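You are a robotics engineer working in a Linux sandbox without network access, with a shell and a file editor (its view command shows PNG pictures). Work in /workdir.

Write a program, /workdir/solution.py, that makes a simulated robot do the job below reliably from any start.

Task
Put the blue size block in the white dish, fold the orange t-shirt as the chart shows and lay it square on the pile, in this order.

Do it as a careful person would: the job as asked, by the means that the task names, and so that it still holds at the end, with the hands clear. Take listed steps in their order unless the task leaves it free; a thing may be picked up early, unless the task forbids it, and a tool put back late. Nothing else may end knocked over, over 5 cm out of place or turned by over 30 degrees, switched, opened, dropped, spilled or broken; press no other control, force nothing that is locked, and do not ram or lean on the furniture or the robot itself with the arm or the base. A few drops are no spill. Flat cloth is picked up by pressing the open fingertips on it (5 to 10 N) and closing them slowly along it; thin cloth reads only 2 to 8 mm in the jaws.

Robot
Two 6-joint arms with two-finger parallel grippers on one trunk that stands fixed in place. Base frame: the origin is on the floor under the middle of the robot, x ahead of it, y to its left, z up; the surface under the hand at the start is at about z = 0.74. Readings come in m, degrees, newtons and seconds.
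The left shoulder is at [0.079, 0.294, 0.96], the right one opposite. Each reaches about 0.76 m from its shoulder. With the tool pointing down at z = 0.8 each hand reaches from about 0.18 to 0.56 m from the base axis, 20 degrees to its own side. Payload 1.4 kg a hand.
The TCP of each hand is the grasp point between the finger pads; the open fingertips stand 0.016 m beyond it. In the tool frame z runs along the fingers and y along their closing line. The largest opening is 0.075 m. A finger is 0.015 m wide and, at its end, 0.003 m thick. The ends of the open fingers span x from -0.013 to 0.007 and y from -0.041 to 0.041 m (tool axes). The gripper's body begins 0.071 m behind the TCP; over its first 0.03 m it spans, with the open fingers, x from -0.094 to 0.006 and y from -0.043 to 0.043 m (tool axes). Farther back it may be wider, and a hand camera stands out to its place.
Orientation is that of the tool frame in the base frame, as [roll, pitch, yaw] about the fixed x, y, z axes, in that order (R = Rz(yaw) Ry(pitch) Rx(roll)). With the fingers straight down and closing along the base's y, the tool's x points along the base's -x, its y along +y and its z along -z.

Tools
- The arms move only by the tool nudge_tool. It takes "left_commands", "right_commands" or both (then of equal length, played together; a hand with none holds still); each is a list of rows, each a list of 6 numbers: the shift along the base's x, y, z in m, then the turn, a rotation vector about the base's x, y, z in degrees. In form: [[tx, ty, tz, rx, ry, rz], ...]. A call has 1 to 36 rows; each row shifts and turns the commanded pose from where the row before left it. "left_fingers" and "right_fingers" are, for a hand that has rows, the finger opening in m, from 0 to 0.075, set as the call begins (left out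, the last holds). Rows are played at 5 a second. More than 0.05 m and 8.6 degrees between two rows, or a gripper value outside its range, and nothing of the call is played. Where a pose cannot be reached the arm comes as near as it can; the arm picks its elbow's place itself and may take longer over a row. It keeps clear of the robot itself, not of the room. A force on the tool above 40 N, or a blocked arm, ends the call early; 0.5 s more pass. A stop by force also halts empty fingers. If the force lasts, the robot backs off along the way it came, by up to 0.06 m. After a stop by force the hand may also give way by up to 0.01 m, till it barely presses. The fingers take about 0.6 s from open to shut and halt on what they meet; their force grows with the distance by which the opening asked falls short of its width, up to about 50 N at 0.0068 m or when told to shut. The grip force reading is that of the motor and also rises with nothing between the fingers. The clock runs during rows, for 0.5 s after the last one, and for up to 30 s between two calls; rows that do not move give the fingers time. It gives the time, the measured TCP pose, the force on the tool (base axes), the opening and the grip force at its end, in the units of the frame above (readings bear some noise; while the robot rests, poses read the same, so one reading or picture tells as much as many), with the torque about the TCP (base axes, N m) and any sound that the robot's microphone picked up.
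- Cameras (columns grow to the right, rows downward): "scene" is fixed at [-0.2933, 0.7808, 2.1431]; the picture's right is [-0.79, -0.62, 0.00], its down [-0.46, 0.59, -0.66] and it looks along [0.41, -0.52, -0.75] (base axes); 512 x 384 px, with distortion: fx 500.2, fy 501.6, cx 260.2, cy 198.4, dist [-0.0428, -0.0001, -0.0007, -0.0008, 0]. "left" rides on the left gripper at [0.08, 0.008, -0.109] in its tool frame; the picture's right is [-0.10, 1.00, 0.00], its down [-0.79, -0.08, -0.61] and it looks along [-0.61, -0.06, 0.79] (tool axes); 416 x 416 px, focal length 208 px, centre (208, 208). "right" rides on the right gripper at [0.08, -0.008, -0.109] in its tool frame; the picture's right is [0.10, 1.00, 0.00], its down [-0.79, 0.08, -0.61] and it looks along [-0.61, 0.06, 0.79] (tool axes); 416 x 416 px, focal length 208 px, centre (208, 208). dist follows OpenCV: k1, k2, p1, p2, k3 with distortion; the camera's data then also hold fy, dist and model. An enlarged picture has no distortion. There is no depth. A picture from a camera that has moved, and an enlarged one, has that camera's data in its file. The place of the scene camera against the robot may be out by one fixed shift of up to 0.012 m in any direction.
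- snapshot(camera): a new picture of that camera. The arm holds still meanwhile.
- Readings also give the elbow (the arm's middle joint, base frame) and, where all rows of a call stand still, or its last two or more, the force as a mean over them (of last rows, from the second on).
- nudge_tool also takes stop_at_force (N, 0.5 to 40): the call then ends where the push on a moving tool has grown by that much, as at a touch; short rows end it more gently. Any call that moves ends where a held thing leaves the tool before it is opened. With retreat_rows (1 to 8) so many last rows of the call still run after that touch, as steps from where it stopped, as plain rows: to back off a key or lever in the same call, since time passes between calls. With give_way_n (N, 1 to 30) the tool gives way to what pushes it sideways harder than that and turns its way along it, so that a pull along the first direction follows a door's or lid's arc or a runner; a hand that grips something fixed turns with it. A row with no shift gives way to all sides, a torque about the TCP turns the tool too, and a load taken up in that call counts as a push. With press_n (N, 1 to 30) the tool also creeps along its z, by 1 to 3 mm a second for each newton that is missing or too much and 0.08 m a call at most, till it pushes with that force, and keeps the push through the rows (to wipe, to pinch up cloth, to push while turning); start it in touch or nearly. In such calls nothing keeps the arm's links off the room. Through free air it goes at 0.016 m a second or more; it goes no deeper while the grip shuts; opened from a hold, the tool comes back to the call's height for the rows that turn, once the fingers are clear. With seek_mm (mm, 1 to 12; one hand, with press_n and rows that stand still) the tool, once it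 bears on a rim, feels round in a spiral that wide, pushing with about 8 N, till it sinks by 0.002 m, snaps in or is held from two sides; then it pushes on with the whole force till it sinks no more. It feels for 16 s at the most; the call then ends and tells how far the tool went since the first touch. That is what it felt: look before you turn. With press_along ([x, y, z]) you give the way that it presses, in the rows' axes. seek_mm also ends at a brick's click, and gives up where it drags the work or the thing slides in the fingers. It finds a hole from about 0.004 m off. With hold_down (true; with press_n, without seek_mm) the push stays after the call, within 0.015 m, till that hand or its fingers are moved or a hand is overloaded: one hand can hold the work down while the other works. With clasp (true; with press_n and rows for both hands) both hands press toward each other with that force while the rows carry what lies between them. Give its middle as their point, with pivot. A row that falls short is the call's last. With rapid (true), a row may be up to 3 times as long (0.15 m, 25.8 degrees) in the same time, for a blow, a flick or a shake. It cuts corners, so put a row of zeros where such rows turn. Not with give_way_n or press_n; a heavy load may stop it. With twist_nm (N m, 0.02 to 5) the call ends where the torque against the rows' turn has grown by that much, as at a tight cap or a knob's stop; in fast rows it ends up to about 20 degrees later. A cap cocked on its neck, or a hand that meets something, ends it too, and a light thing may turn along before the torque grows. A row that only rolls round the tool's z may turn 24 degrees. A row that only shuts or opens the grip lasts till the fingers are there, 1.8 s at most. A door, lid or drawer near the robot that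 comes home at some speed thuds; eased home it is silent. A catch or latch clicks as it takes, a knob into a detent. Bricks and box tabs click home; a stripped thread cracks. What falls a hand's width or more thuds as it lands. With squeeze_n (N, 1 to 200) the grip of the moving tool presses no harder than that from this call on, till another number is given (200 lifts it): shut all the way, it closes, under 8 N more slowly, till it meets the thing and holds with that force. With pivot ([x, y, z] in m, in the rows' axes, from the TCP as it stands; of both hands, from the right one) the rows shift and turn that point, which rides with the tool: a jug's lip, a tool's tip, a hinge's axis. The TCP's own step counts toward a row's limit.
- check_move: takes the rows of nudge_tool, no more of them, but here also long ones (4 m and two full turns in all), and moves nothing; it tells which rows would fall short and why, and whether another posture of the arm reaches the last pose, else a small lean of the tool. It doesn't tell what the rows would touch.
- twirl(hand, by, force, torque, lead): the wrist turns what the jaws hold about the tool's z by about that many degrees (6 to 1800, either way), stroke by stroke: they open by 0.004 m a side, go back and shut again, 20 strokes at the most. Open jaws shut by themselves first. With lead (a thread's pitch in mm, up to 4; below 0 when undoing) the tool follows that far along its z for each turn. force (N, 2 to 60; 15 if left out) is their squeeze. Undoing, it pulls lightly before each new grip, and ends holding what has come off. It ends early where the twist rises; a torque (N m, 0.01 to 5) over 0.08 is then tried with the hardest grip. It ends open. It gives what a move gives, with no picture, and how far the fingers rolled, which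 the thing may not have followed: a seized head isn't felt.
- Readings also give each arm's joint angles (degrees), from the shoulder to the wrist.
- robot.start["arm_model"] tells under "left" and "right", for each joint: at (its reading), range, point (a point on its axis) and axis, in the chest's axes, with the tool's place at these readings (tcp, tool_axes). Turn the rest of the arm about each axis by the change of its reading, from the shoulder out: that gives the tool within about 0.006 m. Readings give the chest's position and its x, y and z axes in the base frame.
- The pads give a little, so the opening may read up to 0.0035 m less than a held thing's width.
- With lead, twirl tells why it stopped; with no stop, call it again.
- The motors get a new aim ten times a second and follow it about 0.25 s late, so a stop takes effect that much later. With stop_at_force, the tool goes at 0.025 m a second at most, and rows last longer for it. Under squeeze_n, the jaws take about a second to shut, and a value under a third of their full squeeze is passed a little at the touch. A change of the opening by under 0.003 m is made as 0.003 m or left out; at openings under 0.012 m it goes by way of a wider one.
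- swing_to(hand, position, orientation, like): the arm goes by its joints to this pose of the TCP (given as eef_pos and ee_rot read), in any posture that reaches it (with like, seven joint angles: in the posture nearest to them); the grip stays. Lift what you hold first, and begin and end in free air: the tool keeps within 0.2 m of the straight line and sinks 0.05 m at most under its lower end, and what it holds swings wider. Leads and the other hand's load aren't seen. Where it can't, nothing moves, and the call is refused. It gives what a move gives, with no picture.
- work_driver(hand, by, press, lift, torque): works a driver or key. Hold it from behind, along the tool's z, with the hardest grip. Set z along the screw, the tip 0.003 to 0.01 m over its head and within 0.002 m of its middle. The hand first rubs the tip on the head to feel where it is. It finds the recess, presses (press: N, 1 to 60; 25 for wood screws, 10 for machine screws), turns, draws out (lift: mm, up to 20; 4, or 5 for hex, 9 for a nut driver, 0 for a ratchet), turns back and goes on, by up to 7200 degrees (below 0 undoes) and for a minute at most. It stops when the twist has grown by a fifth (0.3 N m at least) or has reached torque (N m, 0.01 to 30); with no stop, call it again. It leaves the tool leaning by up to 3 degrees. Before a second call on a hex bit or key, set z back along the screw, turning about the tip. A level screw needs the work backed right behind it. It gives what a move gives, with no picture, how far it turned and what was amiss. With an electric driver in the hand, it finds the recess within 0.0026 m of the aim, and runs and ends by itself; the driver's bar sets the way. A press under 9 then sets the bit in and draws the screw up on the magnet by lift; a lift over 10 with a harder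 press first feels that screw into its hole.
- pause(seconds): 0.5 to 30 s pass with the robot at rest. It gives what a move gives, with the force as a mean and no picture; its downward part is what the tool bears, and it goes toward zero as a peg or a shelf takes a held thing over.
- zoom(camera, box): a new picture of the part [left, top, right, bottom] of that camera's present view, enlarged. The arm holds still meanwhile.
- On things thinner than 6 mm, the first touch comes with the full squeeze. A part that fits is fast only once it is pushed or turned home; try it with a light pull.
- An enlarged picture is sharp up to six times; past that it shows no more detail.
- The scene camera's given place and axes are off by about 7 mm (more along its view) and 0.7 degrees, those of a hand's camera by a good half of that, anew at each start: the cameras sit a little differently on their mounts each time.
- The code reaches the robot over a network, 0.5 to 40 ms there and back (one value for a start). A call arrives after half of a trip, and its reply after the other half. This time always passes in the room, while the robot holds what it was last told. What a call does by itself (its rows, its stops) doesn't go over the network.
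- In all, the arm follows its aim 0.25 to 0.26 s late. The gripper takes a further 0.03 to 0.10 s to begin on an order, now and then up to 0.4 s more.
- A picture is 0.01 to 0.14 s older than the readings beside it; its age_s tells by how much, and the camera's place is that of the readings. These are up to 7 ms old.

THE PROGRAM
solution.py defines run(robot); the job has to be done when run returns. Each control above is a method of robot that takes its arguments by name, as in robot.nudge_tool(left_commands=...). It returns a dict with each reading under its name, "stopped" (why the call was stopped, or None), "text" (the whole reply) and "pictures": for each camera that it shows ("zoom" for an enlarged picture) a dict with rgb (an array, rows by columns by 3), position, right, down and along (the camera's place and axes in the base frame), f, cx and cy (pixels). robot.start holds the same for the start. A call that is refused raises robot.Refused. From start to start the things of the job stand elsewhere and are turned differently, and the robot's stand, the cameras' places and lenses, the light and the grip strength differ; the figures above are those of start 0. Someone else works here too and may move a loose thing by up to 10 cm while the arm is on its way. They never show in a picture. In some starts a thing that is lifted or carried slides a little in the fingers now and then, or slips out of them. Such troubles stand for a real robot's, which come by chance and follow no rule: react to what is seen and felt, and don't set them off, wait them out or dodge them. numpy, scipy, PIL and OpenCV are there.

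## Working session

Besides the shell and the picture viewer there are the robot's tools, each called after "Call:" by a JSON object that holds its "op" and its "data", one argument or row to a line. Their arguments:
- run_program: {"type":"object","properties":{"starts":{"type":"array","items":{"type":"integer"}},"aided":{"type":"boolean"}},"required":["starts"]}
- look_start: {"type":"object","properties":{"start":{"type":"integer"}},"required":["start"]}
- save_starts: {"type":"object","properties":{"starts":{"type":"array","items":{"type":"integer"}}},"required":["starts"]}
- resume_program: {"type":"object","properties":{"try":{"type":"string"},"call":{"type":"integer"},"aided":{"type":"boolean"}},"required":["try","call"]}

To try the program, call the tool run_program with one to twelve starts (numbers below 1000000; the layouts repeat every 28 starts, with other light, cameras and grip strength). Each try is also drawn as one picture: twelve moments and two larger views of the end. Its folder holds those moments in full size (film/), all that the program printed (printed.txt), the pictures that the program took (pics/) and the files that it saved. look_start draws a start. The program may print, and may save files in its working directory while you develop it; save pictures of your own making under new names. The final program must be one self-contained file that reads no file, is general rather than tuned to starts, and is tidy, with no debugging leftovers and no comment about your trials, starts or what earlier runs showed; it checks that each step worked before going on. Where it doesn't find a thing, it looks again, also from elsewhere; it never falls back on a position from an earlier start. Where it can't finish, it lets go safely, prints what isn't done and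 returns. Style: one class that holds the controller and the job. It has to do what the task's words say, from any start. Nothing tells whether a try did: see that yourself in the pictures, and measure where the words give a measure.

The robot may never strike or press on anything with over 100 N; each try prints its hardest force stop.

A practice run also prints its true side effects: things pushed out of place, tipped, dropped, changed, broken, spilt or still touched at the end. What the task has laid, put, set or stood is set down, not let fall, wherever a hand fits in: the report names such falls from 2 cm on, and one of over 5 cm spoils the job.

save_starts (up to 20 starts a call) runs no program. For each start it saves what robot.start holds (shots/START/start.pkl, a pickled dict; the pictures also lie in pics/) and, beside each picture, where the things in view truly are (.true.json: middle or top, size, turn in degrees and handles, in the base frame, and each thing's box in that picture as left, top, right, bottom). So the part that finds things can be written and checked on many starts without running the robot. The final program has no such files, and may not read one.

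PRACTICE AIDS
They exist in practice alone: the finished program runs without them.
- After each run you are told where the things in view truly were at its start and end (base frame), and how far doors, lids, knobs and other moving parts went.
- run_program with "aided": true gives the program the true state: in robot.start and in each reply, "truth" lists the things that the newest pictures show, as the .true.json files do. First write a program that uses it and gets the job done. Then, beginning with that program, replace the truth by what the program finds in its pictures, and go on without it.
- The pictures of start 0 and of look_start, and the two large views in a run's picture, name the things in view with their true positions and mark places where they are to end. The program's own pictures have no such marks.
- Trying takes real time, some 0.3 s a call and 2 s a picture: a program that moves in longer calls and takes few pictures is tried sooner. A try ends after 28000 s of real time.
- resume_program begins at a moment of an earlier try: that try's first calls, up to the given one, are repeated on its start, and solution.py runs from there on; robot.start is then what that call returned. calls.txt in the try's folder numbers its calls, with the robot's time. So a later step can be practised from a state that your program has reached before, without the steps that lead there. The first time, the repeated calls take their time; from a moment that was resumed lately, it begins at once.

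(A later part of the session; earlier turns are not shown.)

```bash
cd /workdir && cat src/a_geom.py && cat src/b_see.py
```

```text
"""Put the size block in the dish, fold the t-shirt as the chart shows and lay it on the pile."""
import cv2
import numpy as np
from scipy import ndimage
from scipy.optimize import least_squares, minimize
from scipy.spatial.transform import Rotation

HANDS = ("left", "right")
SIDE = {"left": 1, "right": -1}
UP = np.array([0.0, 0.0, 1.0])
TABLE = 0.74                    # height of the table top
TIP = 0.016                     # how far the fingertips stand beyond the TCP
WIDE = 0.075                    # largest opening of the fingers
ROW_SHIFT, ROW_TURN = 0.049, 8.4
ROOM = 0.012                    # kept between an arm and what it must not touch
NEAREST = 0.21                  # the least x at which fingers on the table keep clear of the trunk
APART = 0.024                   # kept between the two arms

# ---------------------------------------------------------------- the arms

UPPER_ARM, FOREARM, ELBOW_BEND = 0.264, 0.2522, np.radians(13.76)
SHOULDER_OUT, WRIST, HAND, HAND_OFFSET = 0.02, 0.074, 0.1664, 0.0438
JOINT_RANGE = np.radians([[-148, 173], [-88, 118], [2, 175], [-88, 88], [2, 178], [-118, 118]])
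HOME = np.radians([0, 25, 90, 65, 90, 0])       # the posture in which the TCP reads true
# The left arm's bulk as balls: the link (in the order of links()), the centre on it and the radius in mm.
BALLS = np.array([(0, 0, 30, -5, 16), (0, 0, -30, -5, 16), (0, -32, 25, -42, 20), (0, -32, -25, -42, 20),
                  (0, -12, 25, -80, 22), (0, -12, -25, -80, 22), (0, -76, 38, -76, 24), (0, -76, -38, -76, 24),
                  (0, -44, 0, -125, 32), (0, 30, 4, -128, 12), (0, 58, 5, -124, 12), (0, 85, 7, -120, 18),
                  (1, 0, 0, 7, 38), (1, -68, -9, 9, 27), (2, -61, 0, 59, 35), (2, 0, -6, 18, 46),
                  (3, -2, -7, -22, 47), (3, 4, 0, -67, 30), (3, -14, -3, -118, 28), (3, -12, 0, -170, 30),
                  (3, -26, -46, -208, 34), (4, -3, -10, -4, 53), (4, 2, -5, -48, 46), (4, 0, 0, -121, 40),
                  (4, 0, 0, -180, 41)], float)
RADII = BALLS[:, 4] / 1000
FORE, WRISTS = slice(0, 17), slice(4, 17)       # the balls up to the forearm, with and without the fingers
# Boxes, each as its centre, yaw and half sizes.
TRUNK = [((0.0, 0.0, 0.0), 0, (0.169, 0.435, 0.881)), ((0.0, 0.0, 0.0), 0, (0.08, 0.4, 0.95))]
TABLE_TOP = ((0.5, 0.0, 0.0), 0, (1.0, 1.5, TABLE))
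# How readily a tool gives way: in yaw, in the level of its fingertips, in its lean, and in place.
FREELY = np.r_[np.radians([25, 25, 25]), 0.001, 0.001, 0.001]
LEVEL = np.r_[np.radians([15, 4, 25]), 0.001, 0.001, 0.001]
DOWN = np.diag([-1.0, 1.0, -1.0])
CAMERA = np.array([0.08, 0.0, -0.125])         # a hand camera's place from the fingertips, in the tool's axes
# The open gripper as the left hand's camera sees it; the right one is its mirror image.
GRIPPER_OUTLINE = np.array([(46, 288), (98, 230), (145, 176), (165, 178), (172, 270), (260, 266),
                            (254, 170), (274, 166), (312, 206), (367, 240), (400, 295), (352, 350),
                            (352, 385), (300, 416), (140, 416), (92, 350)])


def unit(v):
    v = np.asarray(v, float)
    return v / (np.linalg.norm(v, axis=-1, keepdims=True) + 1e-12)


def heading(degrees):
    """The level unit vector at this angle from the base's x."""
    return np.array([np.cos(np.radians(degrees)), np.sin(np.radians(degrees))])


def bearing(v):
    return float(np.degrees(np.arctan2(v[1], v[0])))


def wrap(degrees, period=360.0):
    return (degrees + period / 2) % period - period / 2


def at(xy, height):
    """The point this high over the table."""
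    return np.array([xy[0], xy[1], TABLE + height])


def turn(vector):
    return Rotation.from_rotvec(vector).as_matrix()


def leaning(toward, degrees):
    """The turn that swings downward fingers out toward a bearing."""
    x, y = heading(toward)
    return turn(np.multiply.outer(np.radians(degrees), [y, -x, 0.0]))


def pointing(yaw, lean=0.0, toward=None):
    """Fingers down, closing across the bearing yaw, then leaned (toward yaw, unless told)."""
    return leaning(yaw if toward is None else toward, lean) @ turn(np.radians(yaw) * UP) @ DOWN


def shoulder(hand):
    return np.array([0.06, 0.3 * SIDE[hand], 0.96])


def outward(hand, place):
    """The bearing from an arm's shoulder to a place."""
    return bearing(np.asarray(place)[:2] - shoulder(hand)[:2])


def links(hand, q):
    """The origins and axes of tool, outer wrist, inner wrist, forearm and upper arm, for one posture or a stack."""
    side = SIDE[hand]
    q = np.moveaxis(np.asarray(q)[..., None], -2, 0)
    out = np.cos(q[0]) * [1, 0, 0] - side * np.sin(q[0]) * [0, 1, 0]
    across = np.cos(q[0]) * [0, 1, 0] + side * np.sin(q[0]) * [1, 0, 0]

    def link(angle):
        return out * np.sin(angle) + UP * np.cos(angle)

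    forearm, pitch = q[1] + q[2] - ELBOW_BEND, q[1] + q[2] + q[3]
    swing, roll = side * (q[4] - np.pi / 2), -side * q[5]
    z = link(pitch) * np.cos(swing) + across * np.sin(swing)
    x0, y0 = link(pitch + np.pi / 2), across * np.cos(swing) - link(pitch) * np.sin(swing)
    x, y = x0 * np.cos(roll) + y0 * np.sin(roll), y0 * np.cos(roll) - x0 * np.sin(roll)
    elbow = shoulder(hand) + SHOULDER_OUT * out + UPPER_ARM * link(q[1])
    inner = elbow + FOREARM * link(forearm)
    outer = inner + WRIST * link(pitch)
    axes = [(x, y, z), (x0, y0, z)] + [(link(angle + np.pi / 2), across, link(angle)) for angle in (pitch, forearm, q[1])]
    return (np.stack([outer + HAND * z + HAND_OFFSET * x, outer, inner, inner, elbow], axis=-2),
            np.stack([np.stack(three, axis=-1) for three in axes], axis=-3))


def forward_kinematics(hand, q):
    origins, axes = links(hand, q)
    return origins[0], axes[0]


def ball_centres(hand, q):
    origins, axes = links(hand, q)
    link = BALLS[:, 0].astype(int)
    offsets = BALLS[:, 1:4] * [1, SIDE[hand], 1] / 1000
    return origins[..., link, :] + np.einsum("...kij,kj->...ki", axes[..., link, :, :], offsets)


def box_distance(points, centre, yaw, half):
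    c, s = heading(yaw)
    beyond = np.abs((points - centre) @ [[c, -s, 0], [s, c, 0], [0, 0, 1]]) - half
    return np.linalg.norm(np.maximum(beyond, 0), axis=-1) + np.minimum(beyond.max(-1), 0)


def inverse_kinematics(hand, place, axes):
    """Joint angles for a stack of tool poses, and how far the wrist is from the bounds of its reach."""
    side, x, z = SIDE[hand], axes[..., 0], axes[..., 2]
    wrist = place - HAND * z - HAND_OFFSET * x - shoulder(hand)
    azimuth = np.arctan2(wrist[..., 1], wrist[..., 0])
    c, s = np.cos(azimuth), np.sin(azimuth)
    pitch = np.arctan2(z[..., 0] * c + z[..., 1] * s, z[..., 2]) % (2 * np.pi)
    radius = np.hypot(wrist[..., 0], wrist[..., 1])
    out, up = radius - SHOULDER_OUT - WRIST * np.sin(pitch), wrist[..., 2] - WRIST * np.cos(pitch)
    span = np.hypot(out, up)
    elbow = np.arccos(np.clip((span ** 2 - UPPER_ARM ** 2 - FOREARM ** 2) / (2 * UPPER_ARM * FOREARM), -1, 1))
    lift = np.arctan2(out, up) - np.arctan2(FOREARM * np.sin(elbow), UPPER_ARM + FOREARM * np.cos(elbow))
    x0 = np.stack([np.cos(pitch) * c, np.cos(pitch) * s, -np.sin(pitch)], axis=-1)
    roll = np.arctan2(-(x0 * axes[..., 1]).sum(-1), (x0 * x).sum(-1))
    swing = np.arcsin(np.clip(z[..., 1] * c - z[..., 0] * s, -1, 1))
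    q = np.stack([-side * azimuth, lift, elbow + ELBOW_BEND, pitch - lift - elbow - ELBOW_BEND,
                  np.pi / 2 + side * swing, -side * roll], axis=-1)
    return q, np.stack([UPPER_ARM + FOREARM - span, span - 0.09, radius - 0.06], axis=-1)


# ---------------------------------------------------------------- the cameras

def camera_axes(picture):
    return np.array([picture["right"], picture["down"], picture["along"]], float)


def project(picture, points):
    """Where points of the base frame show in a hand camera's picture."""
    seen = (np.asarray(points, float) - picture["position"]) @ camera_axes(picture).T
    depth = np.maximum(seen[..., 2:], 1e-3)
    return picture["f"] * seen[..., :2] / depth + [picture["cx"] - 0.5, picture["cy"] - 0.5]


def sight_lines(picture, pixels):
    """The directions, in the camera's own axes, in which it sees these pixels."""
    flat = (np.asarray(pixels, float) - [picture["cx"] - 0.5, picture["cy"] - 0.5]) / picture["f"]
    return unit(np.concatenate([flat, np.ones_like(flat[..., :1])], axis=-1))


def unproject(picture, pixels, height):
    """The places (x, y), this high over the table, that show at these pixels."""
    rays = sight_lines(picture, pixels) @ camera_axes(picture)
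    origin = np.asarray(picture["position"], float)
    return (origin + rays * (TABLE + height - origin[2]) / np.minimum(rays[..., 2:], -1e-3))[..., :2]


def free_view(picture):
    """The part of a hand camera's picture that is hidden neither by its gripper nor by the other arm."""
    mask = np.ones((416, 416), np.uint8)
    cv2.fillPoly(mask, [GRIPPER_OUTLINE.astype(np.int32)], 0)
    mask = mask[:, ::SIDE[picture["hand"]]].copy()
    for centre, radius in zip(picture.get("other_arm", []), RADII + 0.008):
        depth = (centre - picture["position"]) @ picture["along"]
        if depth > 1.5 * radius:
            spread = picture["f"] * radius * np.linalg.norm(centre - picture["position"]) / depth ** 2
            cv2.circle(mask, project(picture, centre).astype(int).tolist(), int(spread), 0, -1)
    return mask


class Grid:
    """A plan of part of the table: rows run toward the robot, columns toward its right."""

    def __init__(self, x, y, step):
        self.corner, self.step = np.array([x[1], y[1]]), step
        self.shape = (round((x[1] - x[0]) / step), round((y[1] - y[0]) / step))
        self.places = self.corner - step * np.moveaxis(np.indices(self.shape), 0, -1)

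    def place(self, pixels):
        return self.corner - self.step * np.asarray(pixels, float)[..., ::-1]

    def pixel(self, places):
        return ((self.corner - np.asarray(places, float)[..., :2]) / self.step)[..., ::-1]

    def warp(self, picture, image, height):
        """An image in the picture's own pixels, as it lies on a level plane this high over the table."""
        points = np.concatenate([self.places, np.full(self.shape + (1,), TABLE + height)], axis=-1)
        return cv2.remap(image, project(picture, points).astype(np.float32), None, cv2.INTER_LINEAR)

    def fill(self, outline):
        mask = np.zeros(self.shape, np.uint8)
        cv2.fillPoly(mask, [np.round(self.pixel(outline) * 16).astype(np.int32)], 1, shift=4)
        return mask > 0

    def read(self, image, places):
        pixels = self.pixel(places)
        return ndimage.map_coordinates(image, [pixels[..., 1], pixels[..., 0]], order=1, mode="nearest")

    def outline(self, mask):
        contours = cv2.findContours(mask.astype(np.uint8), cv2.RETR_EXTERNAL, cv2.CHAIN_APPROX_NONE)[0]
        return self.place(max(contours, key=cv2.contourArea)[:, 0])


def landmarks(picture):
    """Distinct spots of a picture, described as seen from above: pixels, rough places, descriptors."""
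    grid = Grid((0.1, 1.05), (-0.5, 0.8), 0.0016)
    grey = np.log(grid.warp(picture, picture["rgb"], 0.01).astype(np.float32).mean(2) + 12)
    grey = np.clip((grey - cv2.blur(grey, (61, 61))) * 130 + 128, 0, 255).astype(np.uint8)
    free = cv2.erode(grid.warp(picture, free_view(picture), 0.01), np.ones((13, 13), np.uint8))
    sift = cv2.SIFT_create(1200, contrastThreshold=0.02)
    spots = list({spot.pt: spot for spot in sift.detect(grey, free)}.values())
    if len(spots) < 3:
        return np.zeros((0, 2)), np.zeros((0, 2)), np.zeros((0, 128))
    for spot in spots:
        spot.angle = 0
    spots, looks = sift.compute(grey, spots)
    places = grid.place([spot.pt for spot in spots])
    pixels = project(picture, np.c_[places, np.full(len(places), TABLE + 0.01)])
    return pixels, places, np.sqrt(looks / (looks.sum(1, keepdims=True) + 1e-9))


def pair_landmarks(first, second):
    """The indices of the landmarks that two pictures have in common."""
    if min(len(first[0]), len(second[0])) < 3:
        return np.zeros(0, int), np.zeros(0, int)
    alike = first[2] @ second[2].T
    alike[np.linalg.norm(first[1][:, None] - second[1][None], axis=2) > 0.2] = 0
    best = alike.argmax(1)
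    runner_up, winner = np.sqrt(2 - 2 * np.minimum(np.sort(alike, 1)[:, -2:], 1)).T
    sure = (winner < 0.75 * runner_up) & (winner < 0.45) & (alike.argmax(0)[best] == np.arange(len(best)))
    return np.nonzero(sure)[0], best[sure]


# ---------------------------------------------------------------- what the pictures show

def colours(picture):
    """The red, green and blue of a picture, without its camera's colour cast."""
    rgb = cv2.GaussianBlur(picture["rgb"].astype(np.float32), (0, 0), 0.6) + 4
    grey = (free_view(picture) > 0) & (rgb.min(2) > 0.6 * rgb.max(2)) & (rgb.max(2) > 70)
    if grey.sum() > 2000:
        rgb = rgb / np.median(rgb[grey] / rgb[grey].mean(1, keepdims=True), axis=0)
    return np.moveaxis(rgb, 2, 0)


def excess(first, second, full):
    return np.clip((first - second) / (first + second) / full, 0, 1).astype(np.float32)


def orangeness(picture):
    red, green, blue = colours(picture)
    return excess(red, np.maximum(green, blue), 0.24)


def blueness(picture):
    red, green, blue = colours(picture)
    return excess(blue, np.maximum(red, green) + 8, 0.24)


def brightness(picture):
    return np.log(cv2.GaussianBlur(picture["rgb"].astype(np.float32).mean(2), (0, 0), 0.7) + 12)


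def layers(pictures, grid, height, measure):
    """A measure of each picture, laid out on the grid at this height over the table; masked where it is hidden."""
    free = [255 * cv2.erode(free_view(picture), np.ones((7, 7), np.uint8), borderValue=0) for picture in pictures]
    return np.ma.array([grid.warp(picture, measure(picture), height) for picture in pictures],
                       mask=[grid.warp(picture, view, height) < 250 for picture, view in zip(pictures, free)])


def sharpness(pictures, grid, height):
    """How large each cell of the grid shows in each picture."""
    cameras = np.array([picture["position"] for picture in pictures])[:, None, None]
    above = cameras[..., 2] - TABLE - height
    return above / np.hypot(np.linalg.norm(grid.places - cameras[..., :2], axis=-1), above) ** 3


def plan_view(pictures, grid, height, measure=orangeness):
    """A measure laid out on the grid, each cell from the pictures that see it best; 0 where none does."""
    return np.ma.average(layers(pictures, grid, height, measure), 0, sharpness(pictures, grid, height) ** 4).filled(0)


def rectangle(centre, yaw, length, width):
    along, across = heading(yaw) * length / 2, heading(yaw + 90) * width / 2
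    return np.asarray(centre)[:2] + np.array([along + across, along - across, -along - across, -along + across])


def largest_patch(mask):
    labels, count = ndimage.label(mask)
    return labels == np.bincount(labels.ravel())[1:].argmax() + 1 if count else mask


class Frame:
    """Places on a garment: u across it, v from its lower end toward the collar, which lies at the bearing yaw."""

    def __init__(self, origin, yaw, height=0.0):
        self.origin, self.yaw, self.height = np.array(origin, float), float(yaw), height
        self.axes = np.array([heading(yaw - 90), heading(yaw)])

    def place(self, uv):
        return self.origin + np.asarray(uv, float) @ self.axes

    def uv(self, places):
        return (np.asarray(places, float)[..., :2] - self.origin) @ self.axes.T


# Half of the spread shirt: hem, armpit, cuff, shoulder, neck and collar.
HALF_PATTERN = np.array([(0.168, 0.0), (0.171, 0.28), (0.2, 0.257), (0.255, 0.34), (0.152, 0.437),
                         (0.066, 0.471), (0.056, 0.484), (0.03, 0.475)])
PATTERN = np.r_[HALF_PATTERN, HALF_PATTERN[::-1] * [-1, 1]]
LENGTH = HALF_PATTERN[:, 1].max()


def signed_distance(grid, mask):
    """For each cell, how far it lies outside the mask."""
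    return grid.step * (ndimage.distance_transform_edt(~mask) - ndimage.distance_transform_edt(mask))


def fit_pattern(outline, guess):
    """The frame of the spread shirt that has this outline; turned-over edges count little."""
    grid = Grid((-0.4, 0.4), (-0.15, 0.65), 0.002)
    outside = signed_distance(grid, grid.fill(PATTERN))

    def cost(x):
        miss = grid.read(outside, Frame(x[:2] / 100, x[2]).uv(outline)) / 0.005
        return np.where(miss > 0, np.hypot(miss, 1) - 1, 0.4 * np.log1p(miss ** 2)).mean()

    start = np.r_[guess.origin * 100, guess.yaw]
    x = minimize(cost, start, method="Nelder-Mead", options={"initial_simplex": start + 3 * np.eye(4, 3)}).x
    return Frame(x[:2] / 100, x[2])


def extent(values, others, levels):
    """The least and the greatest of the values, among the places whose other coordinate is at each of these levels."""
    near = np.abs(others - np.asarray(levels, float)[:, None]) < 0.003
    values = np.ma.array(np.broadcast_to(values, near.shape), mask=~near)
    return values.min(1).filled(0), values.max(1).filled(0)


def fit_band(places, yaw):
    """The frame, width and length of a folded garment that covers these places, its collar near the bearing yaw."""
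    frame = Frame(places.mean(0), yaw)
    for _ in range(3):
        u, v = frame.uv(places).T
        levels = np.linspace(v.min() + 0.03, v.max() - 0.05, 16)
        left, right = extent(u, v, levels)
        slope, middle = np.polyfit(levels, (left + right) / 2, 1)
        frame = Frame(frame.place([middle, 0]), frame.yaw - np.degrees(np.arctan(slope)))
    u, v = frame.uv(places).T
    end = np.median(extent(v, u, np.linspace(-0.06, 0.06, 9))[0])
    return Frame(frame.place([0, end]), frame.yaw), np.median(right - left), v.max() - end
```

```bash
cd /workdir && cat src/b_things.py && cat dev/dev.py dev/common.py && cat dry.py && cat t10.py
```

```text
def mean_over(image, grid, outline):
    """For each cell, the image's mean over an outline that is given from that cell."""
    reach = grid.step * np.ceil(np.abs(outline).max() / grid.step + 1)
    kernel = Grid((-reach - grid.step, reach), (-reach - grid.step, reach), grid.step).fill(outline).astype(np.float32)
    return cv2.filter2D(image.astype(np.float32), -1, kernel / kernel.sum(), borderType=cv2.BORDER_CONSTANT)


def best_frame(grid, score, yaws):
    """The frame in which a score, given for all cells at each yaw, is highest; and that score."""
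    for _ in range(2):
        scores = np.array([score(yaw) for yaw in yaws])
        k, row, column = np.unravel_index(scores.argmax(), scores.shape)
        frame = Frame(grid.places[row, column], yaws[k])
        yaws = frame.yaw + np.arange(-4, 4.1)
    return frame, scores.max()


def around(place, reach, step=0.002):
    return Grid((place[0] - reach, place[0] + reach), (place[1] - reach, place[1] + reach), step)


WORK_PLACE = Grid((0.12, 0.85), (-0.5, 0.7), 0.002)
BLOCK = np.array([0.034, 0.06, 0.02])           # the size of each thing: ahead, across and up
DISH = np.array([0.082, 0.117, 0.02])
PILE = np.array([0.232, 0.196, 0.041])
CUFF = 0.095


def find_table_edge(pictures):
    """The x from which on the table is free, or None."""
    grid = Grid((0.05, 0.4), (-0.25, 0.4), 0.002)
    shades = layers(pictures, grid, 0, brightness)
    steps = np.ma.median(np.ma.median(np.abs(shades[:, 2:] - shades[:, :-2]), 0), 1).filled(0)
    return grid.places[1 + np.argmax(steps > 0.5 * steps.max()), 0, 0] if steps.max() > 0.06 else None


def find_pile(pictures, grid=WORK_PLACE):
    """The middle of the pile and the bearing of its collars, or None."""
    coloured = layers(pictures, grid, 0.032, lambda picture: cv2.morphologyEx(
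        orangeness(picture) + blueness(picture), cv2.MORPH_CLOSE, np.ones((5, 5))))
    solid = ndimage.binary_fill_holes(ndimage.binary_closing(coloured.min(0).filled(0) > 0.5, iterations=3))

    def score(yaw):
        inner, outer = (mean_over(solid, grid, rectangle((0, 0), yaw, *PILE[:2] + more)) for more in (-0.02, 0.02))
        return inner - 0.35 * outer

    pile, _ = best_frame(grid, score, np.arange(-48, 49, 6))
    if solid[grid.fill(rectangle(pile.origin, pile.yaw, *PILE[:2]))].mean() < 0.8:
        return None
    solid &= grid.fill(rectangle(pile.origin, pile.yaw, *PILE[:2] + 0.024))
    frame, _, length = fit_band(grid.places[solid], pile.yaw)
    return Frame(frame.place([0, PILE[0] / 2]), frame.yaw)


def lies_on(pile, place):
    return (np.abs(pile.uv(place)) < PILE[1::-1] / 2).all()


def bright_lines(pictures, grid, height, measure):
    """For each cell, from -1 to 1, how much a thin line there is brighter than what lies beside it."""
    shades = layers(pictures, grid, height, measure).filled(np.nan)
    lines = ndimage.gaussian_filter(shades, (0, 0.8, 0.8)) - ndimage.gaussian_filter(shades, (0, 2, 2), truncate=2.5)
    return np.ma.average(np.ma.masked_invalid(np.tanh(lines / 0.04)), 0, sharpness(pictures, grid, height) ** 2).filled(0)


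def find_dish(pictures):
    """The frame of the dish, or None. Its rim shows as a bright line on all sides, its near foot as a dark one."""
    def uncoloured(picture):
        coloured = ndimage.binary_dilation(blueness(picture) + orangeness(picture) > 0.6, iterations=3)
        return np.where(coloured, np.nan, brightness(picture))

    grid = Grid((0.32, 0.85), (-0.5, 0.25), 0.002)
    rim, foot = (bright_lines(pictures, grid, height, uncoloured) for height in (DISH[2], 0))

    def score(yaw):
        def side(k, beyond=0.0):
            return rectangle(heading(yaw + 90 * k) * (DISH[k % 2] / 2 + beyond), yaw + 90 * k, 0.002, DISH[1 - k % 2] - 0.008)

        sides = [mean_over(rim, grid, side(k)) for k in range(4)]
        floor = mean_over(np.abs(rim), grid, rectangle((0, 0), yaw, *DISH[:2] - 0.03))
        return np.min(sides, 0) + np.mean(sides, 0) * (1 - 1.5 * mean_over(foot, grid, side(2, 0.002))) - floor

    dish, sureness = best_frame(grid, score, np.arange(-90, 90, 6))
    return dish if sureness > 0.45 else None


def blue_patch(picture):
    """The pixels of the block's outline in a picture, or None where it isn't seen whole."""
    free = cv2.erode(free_view(picture), np.ones((5, 5), np.uint8), borderValue=0)
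    patch = largest_patch(cv2.morphologyEx((blueness(picture) > 0.5) * free, cv2.MORPH_CLOSE, np.ones((3, 3))) > 0)
    if patch.sum() < 60 or (ndimage.binary_dilation(patch, iterations=2) > free).any():
        return None
    return cv2.convexHull(np.argwhere(patch)[:, ::-1].astype(np.int32))[:, 0]


def find_block(pictures, pile):
    """The frame of the block, on the pile or on the table, or None."""
    sights = [(picture, patch) for picture in pictures for patch in [blue_patch(picture)] if patch is not None]
    if not sights:
        return None
    ways = heading(np.arange(0, 360, 22.5))

    def misses(x, support):
        corners = [at(xy, support + up) for xy in rectangle(x, x[2], *BLOCK[:2]) for up in (0, BLOCK[2])]
        return np.concatenate([(project(picture, corners) @ ways).max(0) - (patch @ ways).max(0) - 0.5
                               for picture, patch in sights])

    for support in (PILE[2], 0.002):
        middle = np.median([unproject(picture, patch.mean(0), support + 0.01) for picture, patch in sights], axis=0)
        fit = min((least_squares(misses, [*middle, yaw], args=[support], loss="cauchy", f_scale=2, x_scale=[1, 1, 2000])
                   for yaw in (-60, 0, 60)), key=lambda fit: fit.cost)
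        if lies_on(pile, fit.x[:2]):
            break
    return Frame(fit.x[:2], wrap(fit.x[2], 180), support) if np.median(np.abs(fit.fun)) < 4 else None


def find_cloth(pictures, pile, height=0.004):
    """The cells of the work place that the shirt covers."""
    box = np.array([at(xy, up) for xy in rectangle(pile.origin, pile.yaw, *PILE[:2] + 0.03) for up in (0, PILE[2])])

    def beside_pile(picture):
        orange = orangeness(picture)
        if ((box - picture["position"]) @ picture["along"]).min() > 0.02:
            cv2.fillConvexPoly(orange, cv2.convexHull(project(picture, box).astype(np.int32)), 0)
        return orange

    cloth = (plan_view(pictures, WORK_PLACE, height, beside_pile) > 0.5) & ~WORK_PLACE.fill(box[::2])
    cloth[:, WORK_PLACE.places[0, :, 1] < pile.origin[1] - 0.1] = False
    cloth = ndimage.binary_opening(cloth, cv2.getStructuringElement(cv2.MORPH_ELLIPSE, (7, 7)))
    return ndimage.binary_fill_holes(largest_patch(cloth))


def area(cloth):
    return cloth.sum() * WORK_PLACE.step ** 2


def find_cuff(cloth):
    """The frame of a sleeve that sticks out of the heap, from the middle of its cuff inward, or None."""
    if not cloth.any():
        return None
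    grid = around(WORK_PLACE.places[cloth].mean(0), 0.25)
    cloth = WORK_PLACE.read(cloth.astype(np.float32), grid.places)

    def score(yaw):
        def share(u, v, width, length):
            return mean_over(cloth, grid, rectangle(Frame((0, 0), yaw).place([u, v]), yaw, length, width))

        beside = share(-CUFF / 2 - 0.012, 0.02, 0.016, 0.04) + share(CUFF / 2 + 0.012, 0.02, 0.016, 0.04)
        return share(0, 0.02, CUFF - 0.006, 0.04) - share(0, -0.008, CUFF, 0.016) - beside / 2

    cuff, sureness = best_frame(grid, score, np.arange(-180, 180, 8))
    return cuff if sureness > 0.75 else None


def find_tip(cloth, toward):
    """The frame of the cloth's farthest corner toward a bearing, from its tip inward."""
    places = WORK_PLACE.places[cloth]
    tip = places[(places @ heading(toward)).argmax()]
    return Frame(tip, bearing(places[np.linalg.norm(places - tip, axis=1) < 0.04].mean(0) - tip))


def find_flap_corner(pictures, guess):
    """The frame of the hem corner that lies on top of the shirt near the guess: u along the hem, v along the side seam."""
    grid = around(guess.origin, 0.15, 0.0015)
    dark = -bright_lines(pictures, grid, 0.012, brightness)
    unlikely = (np.linalg.norm(grid.places - guess.origin, axis=-1) / 0.07) ** 2

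    def score(yaw):
        def line(u, v, width, length):
            return mean_over(dark, grid, rectangle(Frame((0, 0), yaw).place([u, v]), yaw, length, width))

        return line(0.003, 0.045, 0.003, 0.08) + line(0.04, 0.015, 0.07, 0.002) + line(0.04, 0, 0.07, 0.001) / 2 - unlikely

    return best_frame(grid, score, guess.yaw + np.arange(-8, 9, 4))[0]

# ======================================================== development only
import pickle, time, base64
STATES=b''
np.set_printoptions(precision=3,suppress=True,linewidth=220)
class Spy:
    def __init__(s,robot): s.r=robot; s.start=robot.start; s.Refused=robot.Refused; s.n=0; s.truth={}; s.take(robot.start)
    def take(s,r):
        for t in r.get('truth') or []:
            if t['name']=='folded orange t-shirt':
                s.truth['pile' if t['centre'][2]>0.76 else 'pile0']=t
            else: s.truth[t['name']+('_top' if 'top' in t else '')]=t
    def __getattr__(s,k):
        f=getattr(s.r,k)
        def g(**kw):
            s.n+=1; r=f(**kw); s.take(r); return r
        return g
class Dev(ShirtFolder):
    def __init__(s,robot):
        s.lines=[]; s.pics=[]; s.t0=time.time(); s.tag=''
        s.states={}
        super().__init__(Spy(robot))
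        s.resumed=False
        for st in (pickle.loads(base64.b64decode(STATES)) if STATES else []):
            if robot.start['time']>0 and np.linalg.norm(st['pos']-np.r_[robot.start['left_eef_pos'],robot.start['right_eef_pos']])<0.006 and abs(st['time']-robot.start['time'])<3:
                s.__dict__.update({k:Frame(*v[1:]) if isinstance(v,tuple) and isinstance(v[0],str) else v for k,v in st['state'].items()});s.robot.truth={**st['truth'],**s.robot.truth};s.robot.n=st['n'];s.resumed=True
                if 'give' not in st['state']: s.shifts={h:s.home_shift(h,s.errors[h]) for h in HANDS};s.aim={h:s.true_pose(h) for h in HANDS}
        assert s.resumed or robot.start['time']==0
    def mark(s):
        s.states[s.robot.n]=pickle.loads(pickle.dumps(dict(state=s.state(),truth=s.robot.truth,n=s.robot.n,time=s.reading['time'],pos=np.r_[s.reading['left_eef_pos'],s.reading['right_eef_pos']])))
    def say(s,*a):
        s.lines.append(' '.join(map(str,a))); open('log.txt','w').write('\n'.join(s.lines)+'\n')
    def move(s,*legs,**kw):
        r=super().move(*legs,**kw)
        s.say(f"#{s.robot.n} t{s.reading['time']:.1f} rt{time.time()-s.t0:.0f} {s.tag}",*[f"| {h[0]} {s.true_pose(h)[0]} e{((s.read_pose(h)[0]-s.commanded[h][0])*1000).round().astype(int)} gap{s.gap(h)*1000:.1f} {s.angles(h)}" for h in HANDS],r or '',*[l for l in s.reading['text'].split('\n') if not any(k in l for k in ('mean force','_eef','_ee_','_wrist','_finger_','_grip_','_joint','_elbow','chest','time:','joints allow','stops so','truth'))][:3])
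        s.mark()
        return r
    def angles(s,h):
        R=s.true_pose(h)[1];y=R[:,1];yaw=bearing(y)-90
        return f" y{wrap(yaw):.0f} l{np.degrees(np.arctan2(R[:2,2]@heading(yaw),-R[2,2])):.0f} t{np.degrees(np.arcsin(y[2])):.0f}"+(f" OFF{off*1000:.0f}" if (off:=np.linalg.norm(s.commanded[h][0]+TIP*s.commanded[h][1][:,2]-forward_kinematics(h,inverse_kinematics(h,s.aim[h][0]-TIP*R[:,2]-s.shifts[h],R)[0]-s.errors[h][:6])[0]-TIP*s.commanded[h][1][:,2]))>0.004 else '')
    def snap(s,hand):
        p=super().snap(hand); s.keep(p); return p
    def keep(s,p):
        q={k:v for k,v in p.items() if k!='given'}
        if 'given' in p: q['given']={k:v for k,v in p['given'].items() if k!='rgb'}
        q.update(tag=s.tag,call=s.robot.n,truth=dict(s.robot.truth),errors=dict(s.errors)); s.pics.append(q); s.mark()
    def scene(s):
        s.keep(dict(s.robot.snapshot(camera='scene')['pictures']['scene'],hand='scene'))
        if 'orange t-shirt' in s.robot.truth: s.say('   ',s.tag,'truth',s.corners().round(3).tolist(),s.robot.truth['orange t-shirt'].get('lies_open'))
    def corners(s):
        t=s.robot.truth['orange t-shirt']; return np.array(t['own_corners']+[t['neck']])
    def save(s): pickle.dump(s.pics,open('pics.pkl','wb')); pickle.dump(s.states,open('states.pkl','wb'))
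    def state(s): return {k:(('Frame',v.origin,v.yaw,v.height) if isinstance(v,Frame) else v) for k,v in s.__dict__.items() if k not in("robot","reading","lines","pics","t0","states","resumed","pictures","cloth")}
def run(robot):
    d=Exp(robot)
    try: d.go()
    except Exception:
        import traceback; d.say(traceback.format_exc()); print(traceback.format_exc().strip().split('\n')[-1][:150])
    finally: d.save()
def tagged(name,tag):
    def f(s,*a,**k):
        old=s.tag;s.tag=tag(s,*a) if callable(tag) else tag
        try: return getattr(super(Com,s),name)(*a,**k)
        finally: s.tag=old;s.mark()
    return f
class Com(Dev):
    take_stock=tagged('take_stock','survey');move_block=tagged('move_block','block');pick_block=tagged('pick_block','pick');put_block=tagged('put_block','put')
    sleeve_spot=tagged('sleeve_spot','S1');hem_spot=tagged('hem_spot','tip');shake_out=tagged('shake_out','shake');open_flap=tagged('open_flap','H1')
    lay_out=tagged('lay_out','lay_out');spread=tagged('spread','spread');smooth=tagged('smooth','smooth')
    fold_near_side=tagged('fold_near_side','flat');fold_far_side=tagged('fold_far_side','one')
    fold_in_half=tagged('fold_in_half','strip');stack=tagged('stack','packet');corner_spot=tagged('corner_spot',lambda s,h,*a:s.tag+h[0].upper())
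    def look_at_pile(s):
        old=s.tag;s.tag='pile' if old=='packet' else 'done'
        P=super().look_at_pile();s.scene();s.tag=old;return P
    def overview(s,x,y):
        c=super().overview(x,y);s.tell();s.say('AREA',s.tag,round(area(c),3));return c
    def tell(s):
        if 'orange t-shirt' in s.robot.truth: s.say('   ',s.tag,'truth',s.corners().round(3).tolist(),s.robot.truth['orange t-shirt'].get('lies_open'),s.robot.truth['orange t-shirt']['top_z'])
    def pinch(s,spots,*a):
        r=super().pinch(spots,*a);s.say('PINCH',s.tag,np.array(a),*[f"{h[0]} {s.gap(h)*1000:.1f}{s.angles(h)} F{np.linalg.norm(s.reading[h+'_wrist_force']):.0f}" for h in spots]);return r
    def take_side(s,*a):
        r=super().take_side(*a);s.say('TIPS',s.tag,s.shirt.origin,round(s.shirt.yaw,1),*r[0].values());return r
    def turn_side_over(s,side,lands,tools):
        s.say('LANDS',*[np.array(v) for v in lands.values()]);super().turn_side_over(side,lands,tools)
    def take_end(s,*a):
        r=super().take_end(*a);s.say('END',s.shirt.origin,round(s.shirt.yaw,1),round(r[0],3),np.array(list(r[1].values())));return r
    def collar_of(s,F,e):
        old=s.tag;s.tag='collar';v=super().collar_of(F,e);s.scene();s.tag=old
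        s.say('COLLAR',np.array([e,v]),'truth',round(F.uv(s.corners()[4])[1]+0.011,3) if 'orange t-shirt' in s.robot.truth else None);return v
    def play(s,poses,fingers):
        r=super().play(poses,fingers)
        if r: s.say('STOP',s.tag,r[:110])
        return r
    def zoom(s,point,size=0.12):
        p=s.robot.snapshot(camera='scene')['pictures']['scene'];c=project(p,point);r=size*p['f']/np.linalg.norm(np.array(p['position'])-point)
        c=np.clip(c,[r*4/3,r],[511-r*4/3,383-r]);box=[int(c[0]-r*4/3),int(c[1]-r),int(c[0]+r*4/3),int(c[1]+r)]
        s.keep(dict(s.robot.zoom(camera='scene',box=box)['pictures']['zoom'],hand='zoom'))
    def number(s):
        t=s.robot.start.get('truth') or [];c=[x['centre'] for x in t if x['name']=='blue size block']
        return {(284,-52):0,(288,-155):1,(420,-168):2,(323,-114):3,(293,-258):4,(279,-148):5,(356,-117):6,(348,-192):7,(314,-212):8,(365,-237):9,(336,-214):10,(427,-51):18}.get((round(c[0][0]*1000),round(c[0][1]*1000)) if c else 0,-1)
import sys,os,time,re;sys.path.insert(0,'/workdir')
from fake import *
import lib
os.chdir('/tmp');S.Dev.scene=S.Com.tell=lambda s:None;S.Dev.snap=lambda s,h:None;S.Com.zoom=lambda *a:None
G=S.WORK_PLACE
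for st in map(int,sys.argv[1:]):
    f=F(st);T=lib.survey([d for d in lib.SURVEYS if d.endswith(f'start{st}')][0])[1];d=S.Exp(f);t=time.time()
    fr=lambda k,o:S.Frame(T[k]['centre'][:2],S.wrap(T[k]['yaw']+o,180));edge=max(0.157,float(np.round((T['pile']['centre'][0]-0.21)/0.05)*0.05+0.02))
    S.Dev.calibrate=lambda s,P:True;S.Dev.corrected=lambda s,p:p;S.find_table_edge=lambda P:edge;S.find_pile=lambda P:fr('pile',90);S.find_dish=lambda *a:fr('white dish',90)
    S.find_block=lambda *a:fr('white dish',90) if any('put' in l for l in d.lines) else S.Frame(fr('blue size block',90).origin,fr('blue size block',90).yaw,0.041)
    S.find_cuff=lambda c:S.Frame(np.array(T['orange t-shirt']['own_corners'][3][:2])+[-0.03,-0.04],-20)
    S.Dev.gap=lambda s,h:0.06 if d.tag in('pick','put','block') else 0.003 if d.tag=='H1' else 0.004
    xc=0.48
    def cloth(*a):
        if not hasattr(d,'shirt'): return G.fill(S.rectangle((0.38,d.hem_y+0.29),90,0.42,0.05))
        if d.tag in('laid','flat','spread','smooth','w1'): return G.fill(d.shirt.place(S.PATTERN))
        if d.tag in('one','pre'): return G.fill(d.shirt.place(np.clip(S.PATTERN,[-0.1,0],[0.225,1])))
        if d.tag.startswith('strip'): return G.fill(S.rectangle(d.shirt.place([0,0.24]),d.shirt.yaw,0.48,0.19))
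        return G.fill(S.rectangle(d.shirt.place([0,0.122]),d.shirt.yaw,0.245,0.2))
    S.find_cloth=cloth;S.Exp.collar_of=lambda s,F,e:e
    S.find_flap_corner=lambda P,g:g
    d.go();d.save();print(st,round(time.time()-t),round(f.t),'edge',edge,'hem',round(d.hem_y,3))
    for l in d.lines:
        m=re.search(r'CL n\d+ (-?\d+)/(-?\d+)/(-?\d+)',l)
        if os.environ.get('V') and re.search(os.environ['V'],l) or 'OFF' in l or m and (min(map(int,m.groups()))<6 or int(m[1])<16): print(re.sub(r' e\[.*?\] gap\S*|rt\d+ ','',l))
"""t10.py out step cols run:tags ... base-frame views about hem_y"""
from lib import *
out,step,cols=sys.argv[1],float(sys.argv[2]),int(sys.argv[3]);ims=[]
def groups(P):
    G=[]
    for p in P:
        if G and p['call']-G[-1][-1]['call']<=3 and len(G[-1])<3: G[-1].append(p)
        else: G.append([p])
    return G
for a in sys.argv[4:]:
    d,tags,*k=a.split(':');k=int(k[0]) if k else 0;A=load(d);ST=pickle.load(open(f'runs/{d}/states.pkl','rb'))
    for tag in tags.split(','):
        G=groups([p for p in A if p['tag']==tag and p['hand'] in HANDS])
        if len(G)<=k or not G: continue
        P=G[k];st=ST[min(n for n in ST if n>=P[-1]['call'])]['state'];y=st['hem_y']
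        x=eval(os.environ.get('X','(0.17,0.78)'));g=Grid(x,(y-0.08,y+0.53),step);im=mosaic(P,g,0.005)
        t=P[-1]['truth'].get('orange t-shirt')
        if t:
            for n,q in zip(['H1','H2','S2','S1','N'],t['own_corners']+[t['neck']]): dot(im,g,q,name=n)
        label(im,d[4:]+' '+tag);ims.append(im)
mont(ims,cols,out)
```

```bash
cd /workdir && cat t7.py && python3 t10.py v/a.png 0.0016 4 030_start7:smooth 030_start32:smooth 030_start46:smooth 030_start1:smooth 030_start3:smooth 030_start2:smooth 030_start28:smooth 030_start8:smooth
```

```text
"""t7.py out step cols run:tag[:k] ... views in the frame self.shirt of that moment, with the ideal outline; k-th group of pictures"""
from lib import *
out,step,cols=sys.argv[1],float(sys.argv[2]),int(sys.argv[3]);ims=[]
class FG(Grid):
    def __init__(s,F,u,v,step):
        s.F=F;s.c=np.array([u[1],v[1]]);s.step=step;s.shape=(round((u[1]-u[0])/step),round((v[1]-v[0])/step))
        s.places=F.place(s.c-step*np.moveaxis(np.indices(s.shape),0,-1))
    def pixel(s,p): return ((s.c-s.F.uv(p))/s.step)[...,::-1]
def groups(P):
    G=[]
    for p in P:
        if G and p['call']-G[-1][-1]['call']<=3 and len(G[-1])<3: G[-1].append(p)
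        else: G.append([p])
    return G
for a in sys.argv[4:]:
    r,tags,*k=a.split(':');k=int(k[0]) if k else 0
    for d in sorted(glob.glob(f'runs/{r}' if 'start' in r else f'runs/{r}_*'),key=lambda d:int(d.split('start')[1]) if os.path.isdir(d) else 0):
      if not os.path.exists(d+'/pics.pkl'): continue
      A=load(d[5:]);ST=pickle.load(open(d+'/states.pkl','rb'))
      for tag in tags.split(','):
        G=groups([p for p in A if p['tag']==tag and p['hand'] in HANDS])
        if len(G)<=k or not G: continue
        P=G[k];c=min([n for n in ST if n>=P[-1]['call']]);F=Frame(*ST[c]['state']['shirt'][1:])
        u,v={'flat':((-.29,.29),(-.04,.53)),'one':((-.15,.29),(-.04,.53)),'packet':((-.15,.15),(-.05,.3))}.get(tag,((-.15,.15),(-.04,.53)))
        if os.environ.get('UV'): u,v=eval(os.environ['UV'])
        g=FG(F,u,v,step);im=mosaic(P,g,0.005)
        if tag in('flat','one'): poly(im,g,F.place(PATTERN),(255,255,0))
        L=0.245 if tag=='packet' else 0.484
        poly(im,g,F.place([(-.1,0),(.1,0),(.1,L),(-.1,L)]))
        t=P[-1]['truth'].get('orange t-shirt')
        if t:
            for n,q in zip(['H1','H2','S2','S1','N'],t['own_corners']+[t['neck']]): dot(im,g,q,name=n)
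        label(im,d[5:]+' '+tag);ims.append(im)
mont(ims,cols,out)
```

View /workdir/v/a.png

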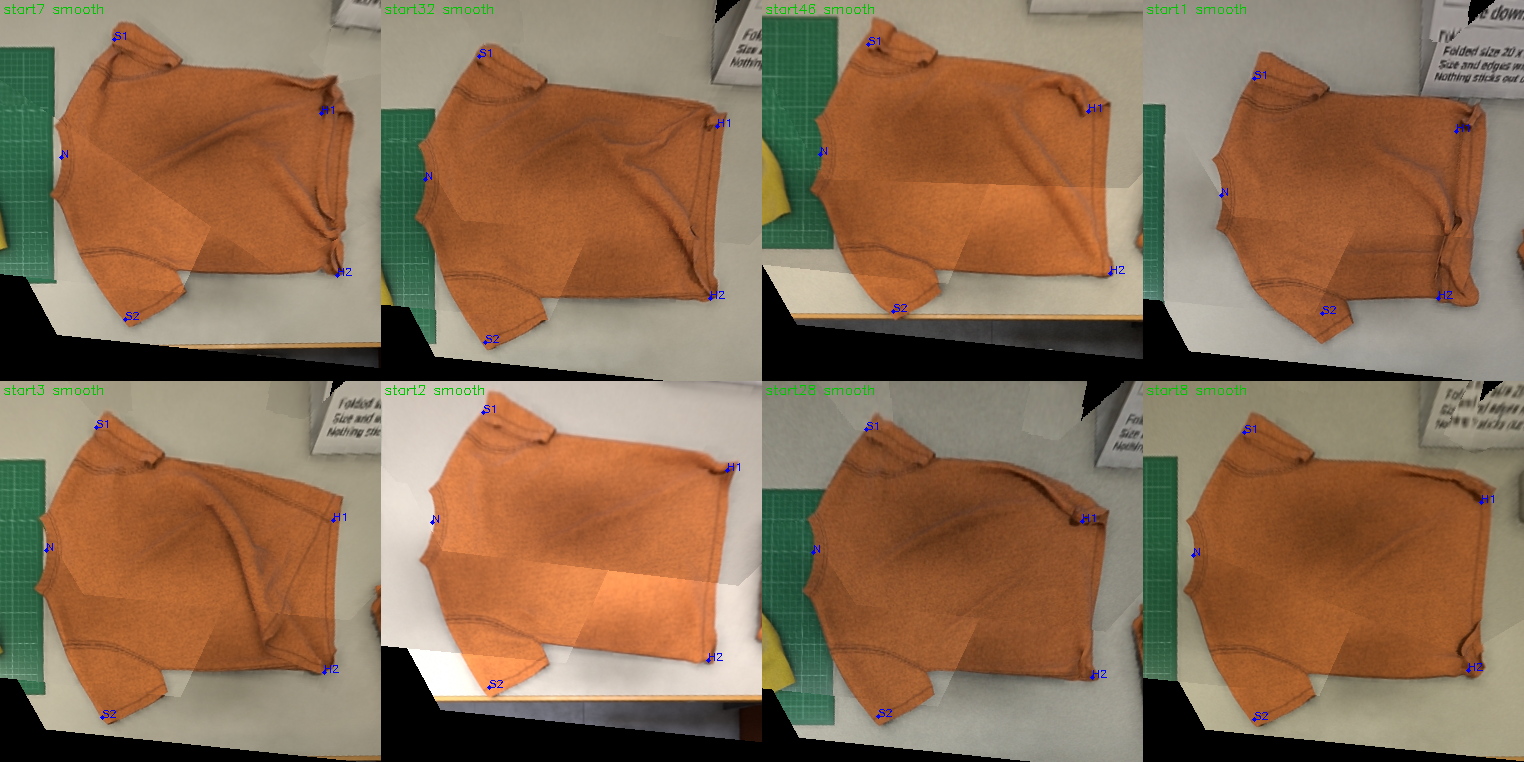

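```bash
cd /workdir && for r in 028 029 030; do for d in $(ls -d runs/${r}_start*/ | sort -V); do echo -n "$(basename $d | sed 's/_start/:/') "; grep -h "PINCH H1" $d/log.txt | sed -E 's/PINCH H1 \[([0-9.]+) +([0-9.]+)\] l ([0-9.]+) .*(t-?[0-9]+) .*/\1=\3\4/' | tr '\n' ' '; grep -h "AREA" $d/log.txt | head -1 | cut -d' ' -f3 | tr '\n' ' '; echo -n " | "; done; echo; done; cat lg.sh m2.py
```

```text
028:0 PINCH H1 (0.03, 0.003) [('l', 3.6)]  | 028:1 PINCH H1 (0.03, 0.003) [('l', 2.9)]  | 028:2 PINCH H1 (0.03, 0.003) [('l', 3.8)] PINCH H1 (0.024999999999999998, 0.003) [('l', 3.2)]  | 028:3 PINCH H1 (0.03, 0.003) [('l', 3.6)]  | 028:4  | 028:5 PINCH H1 (0.03, 0.003) [('l', 3.4)]  | 028:6 PINCH H1 (0.03, 0.003) [('l', 3.3)]  | 028:7 PINCH H1 (0.03, 0.003) [('l', 3.4)]  | 028:8 PINCH H1 (0.03, 0.003) [('l', 3.7)]  | 028:9 PINCH H1 (0.03, 0.003) [('l', 3.0)]  | 028:10 PINCH H1 (0.03, 0.003) [('l', 3.2)]  | 028:18 PINCH H1 (0.03, 0.003) [('l', 3.5)]  | 
029:0 0.028=2.3t0 0.149  | 029:1  | 029:2 0.028=3.5t-0 0.163  | 029:3 0.028=2.9t0 0.165  | 029:4 0.028=3.2t0 0.145  | 029:5 0.028=4.0t-0 0.025=2.9t-0 0.164  | 029:6 0.028=2.7t0 0.165  | 029:7 0.028=2.4t0 0.158  | 029:8 0.045=6.2t0 0.028=4.7t0 0.025=3.7t-0 0.022=4.7t0 0.019=3.4t0 0.028=2.5t-0 0.06  | 029:9 0.028=3.0t0 0.167  | 029:10 0.028=2.9t0 0.157  | 029:18 0.028=1.9t0 0.134  | 
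030:0 0.028=2.9t0 0.162  | 030:1 0.028=3.6t0 0.025=2.5t-0 0.142  | 030:2 0.028=2.9t1 0.166  | 030:3 0.028=1.9t0 0.162  | 030:4 0.028=3.5t0 0.062  | 030:7 0.028=3.7t0 0.025=3.1t0 0.159  | 030:8 0.028=2.5t0 0.171  | 030:10 0.028=3.0t0 0.168  | 030:18 0.028=2.9t1 0.166  | 030:28 0.028=3.4t0 0.162  | 030:32 0.028=2.7t0 0.166  | 030:46 0.028=2.9t0 0.161  | 
#!/bin/sh
# lg.sh run_start regex [hand]
case "$3" in l) F='s/\| r \[[^]]*\] e\[[^]]*\] gap\S*  y\S* l\S* t\S*//';; r) F='s/\| l \[[^]]*\] e\[[^]]*\] gap\S*  y\S* l\S* t\S*//';; *) F='';; esac
echo "== $1"; grep -E "$2" /workdir/runs/$1/log.txt | sed -E "s/ t[0-9.]+ rt[0-9]+//; $F; s/ +/ /g; s/\b0\././g" | cut -c1-${W:-200}
"""m2.py runs...: final placement by truth"""
from lib import *
import re
mm=lambda a:(np.array(a)*1000).round().astype(int).tolist()
for d in sys.argv[1:]:
    ST=pickle.load(open(f'runs/{d}/states.pkl','rb'));T=ST[max(ST)]['truth'];t,p=T['orange t-shirt'],T['pile']
    F=Frame(p['centre'][:2],wrap(p['yaw']+90,180));L=open(f'runs/{d}/log.txt').read().split('\n')
    z=[]
    for i,l in enumerate(L):
        if l.startswith('PINCH packet'):
            h=l.split('] ')[1][0];m=re.search(r'\| '+h+r' \[\s*\S+\s+\S+\s+(\S+?)\s*\].*? t(-?\d+)',L[i-2]);z.append(f"{h}{float(m[1])*1000-740:.0f}/{l.split('] ')[1].split()[1]}")
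    e=[l for l in L if l.startswith('END')][-1];ln=re.search(r'\] \S+ (\S+)',e)[1]
    print(d[2:],'mid',mm(F.uv(t['centre'])),'N',mm(F.uv(t['neck'])),'size',mm(t.get('size',0)),'yaw',round(wrap(t.get('yaw',0)-p['yaw'],90)),'top',mm(t['top_z']),'len',ln,*z)
if len(sys.argv)==2: print(t,p)
```

```bash
cd /workdir && python3 m2.py 030_start2 && grep -n -i "side effect\|pushed\|touch" -A3 runs/030_start2/*.txt | grep -v "log.txt\|calls.txt" | head -20; ls runs/030_start2 | head
```

```text
0_start2 mid [-2, 1] N [16, 124] size 0 yaw 7 top 823 len 0.248 l8/6.4 r11/8.1
{'name': 'orange t-shirt', 'centre': [0.455, -0.174, 0.796], 'corners': [[0.338, -0.249, 0.793], [0.558, -0.279, 0.784], [0.583, -0.091, 0.784], [0.375, -0.057, 0.799]], 'top_z': 0.823, 'own_corners': [[0.582, -0.142, 0.783], [0.552, -0.23, 0.796], [0.462, -0.254, 0.801], [0.526, -0.164, 0.789]], 'lies_open': 0.26, 'neck': [0.575, -0.207, 0.778]} {'name': 'folded orange t-shirt', 'centre': [0.454, -0.176, 0.771], 'size': [0.215, 0.244, 0.021], 'yaw': -97.0, 'tilt': 0, 'foot_top_z': [0.761, 0.781]}
calls.txt
film
film.png
log.txt
pics
pics.pkl
printed.txt
solution.py
states.pkl
```

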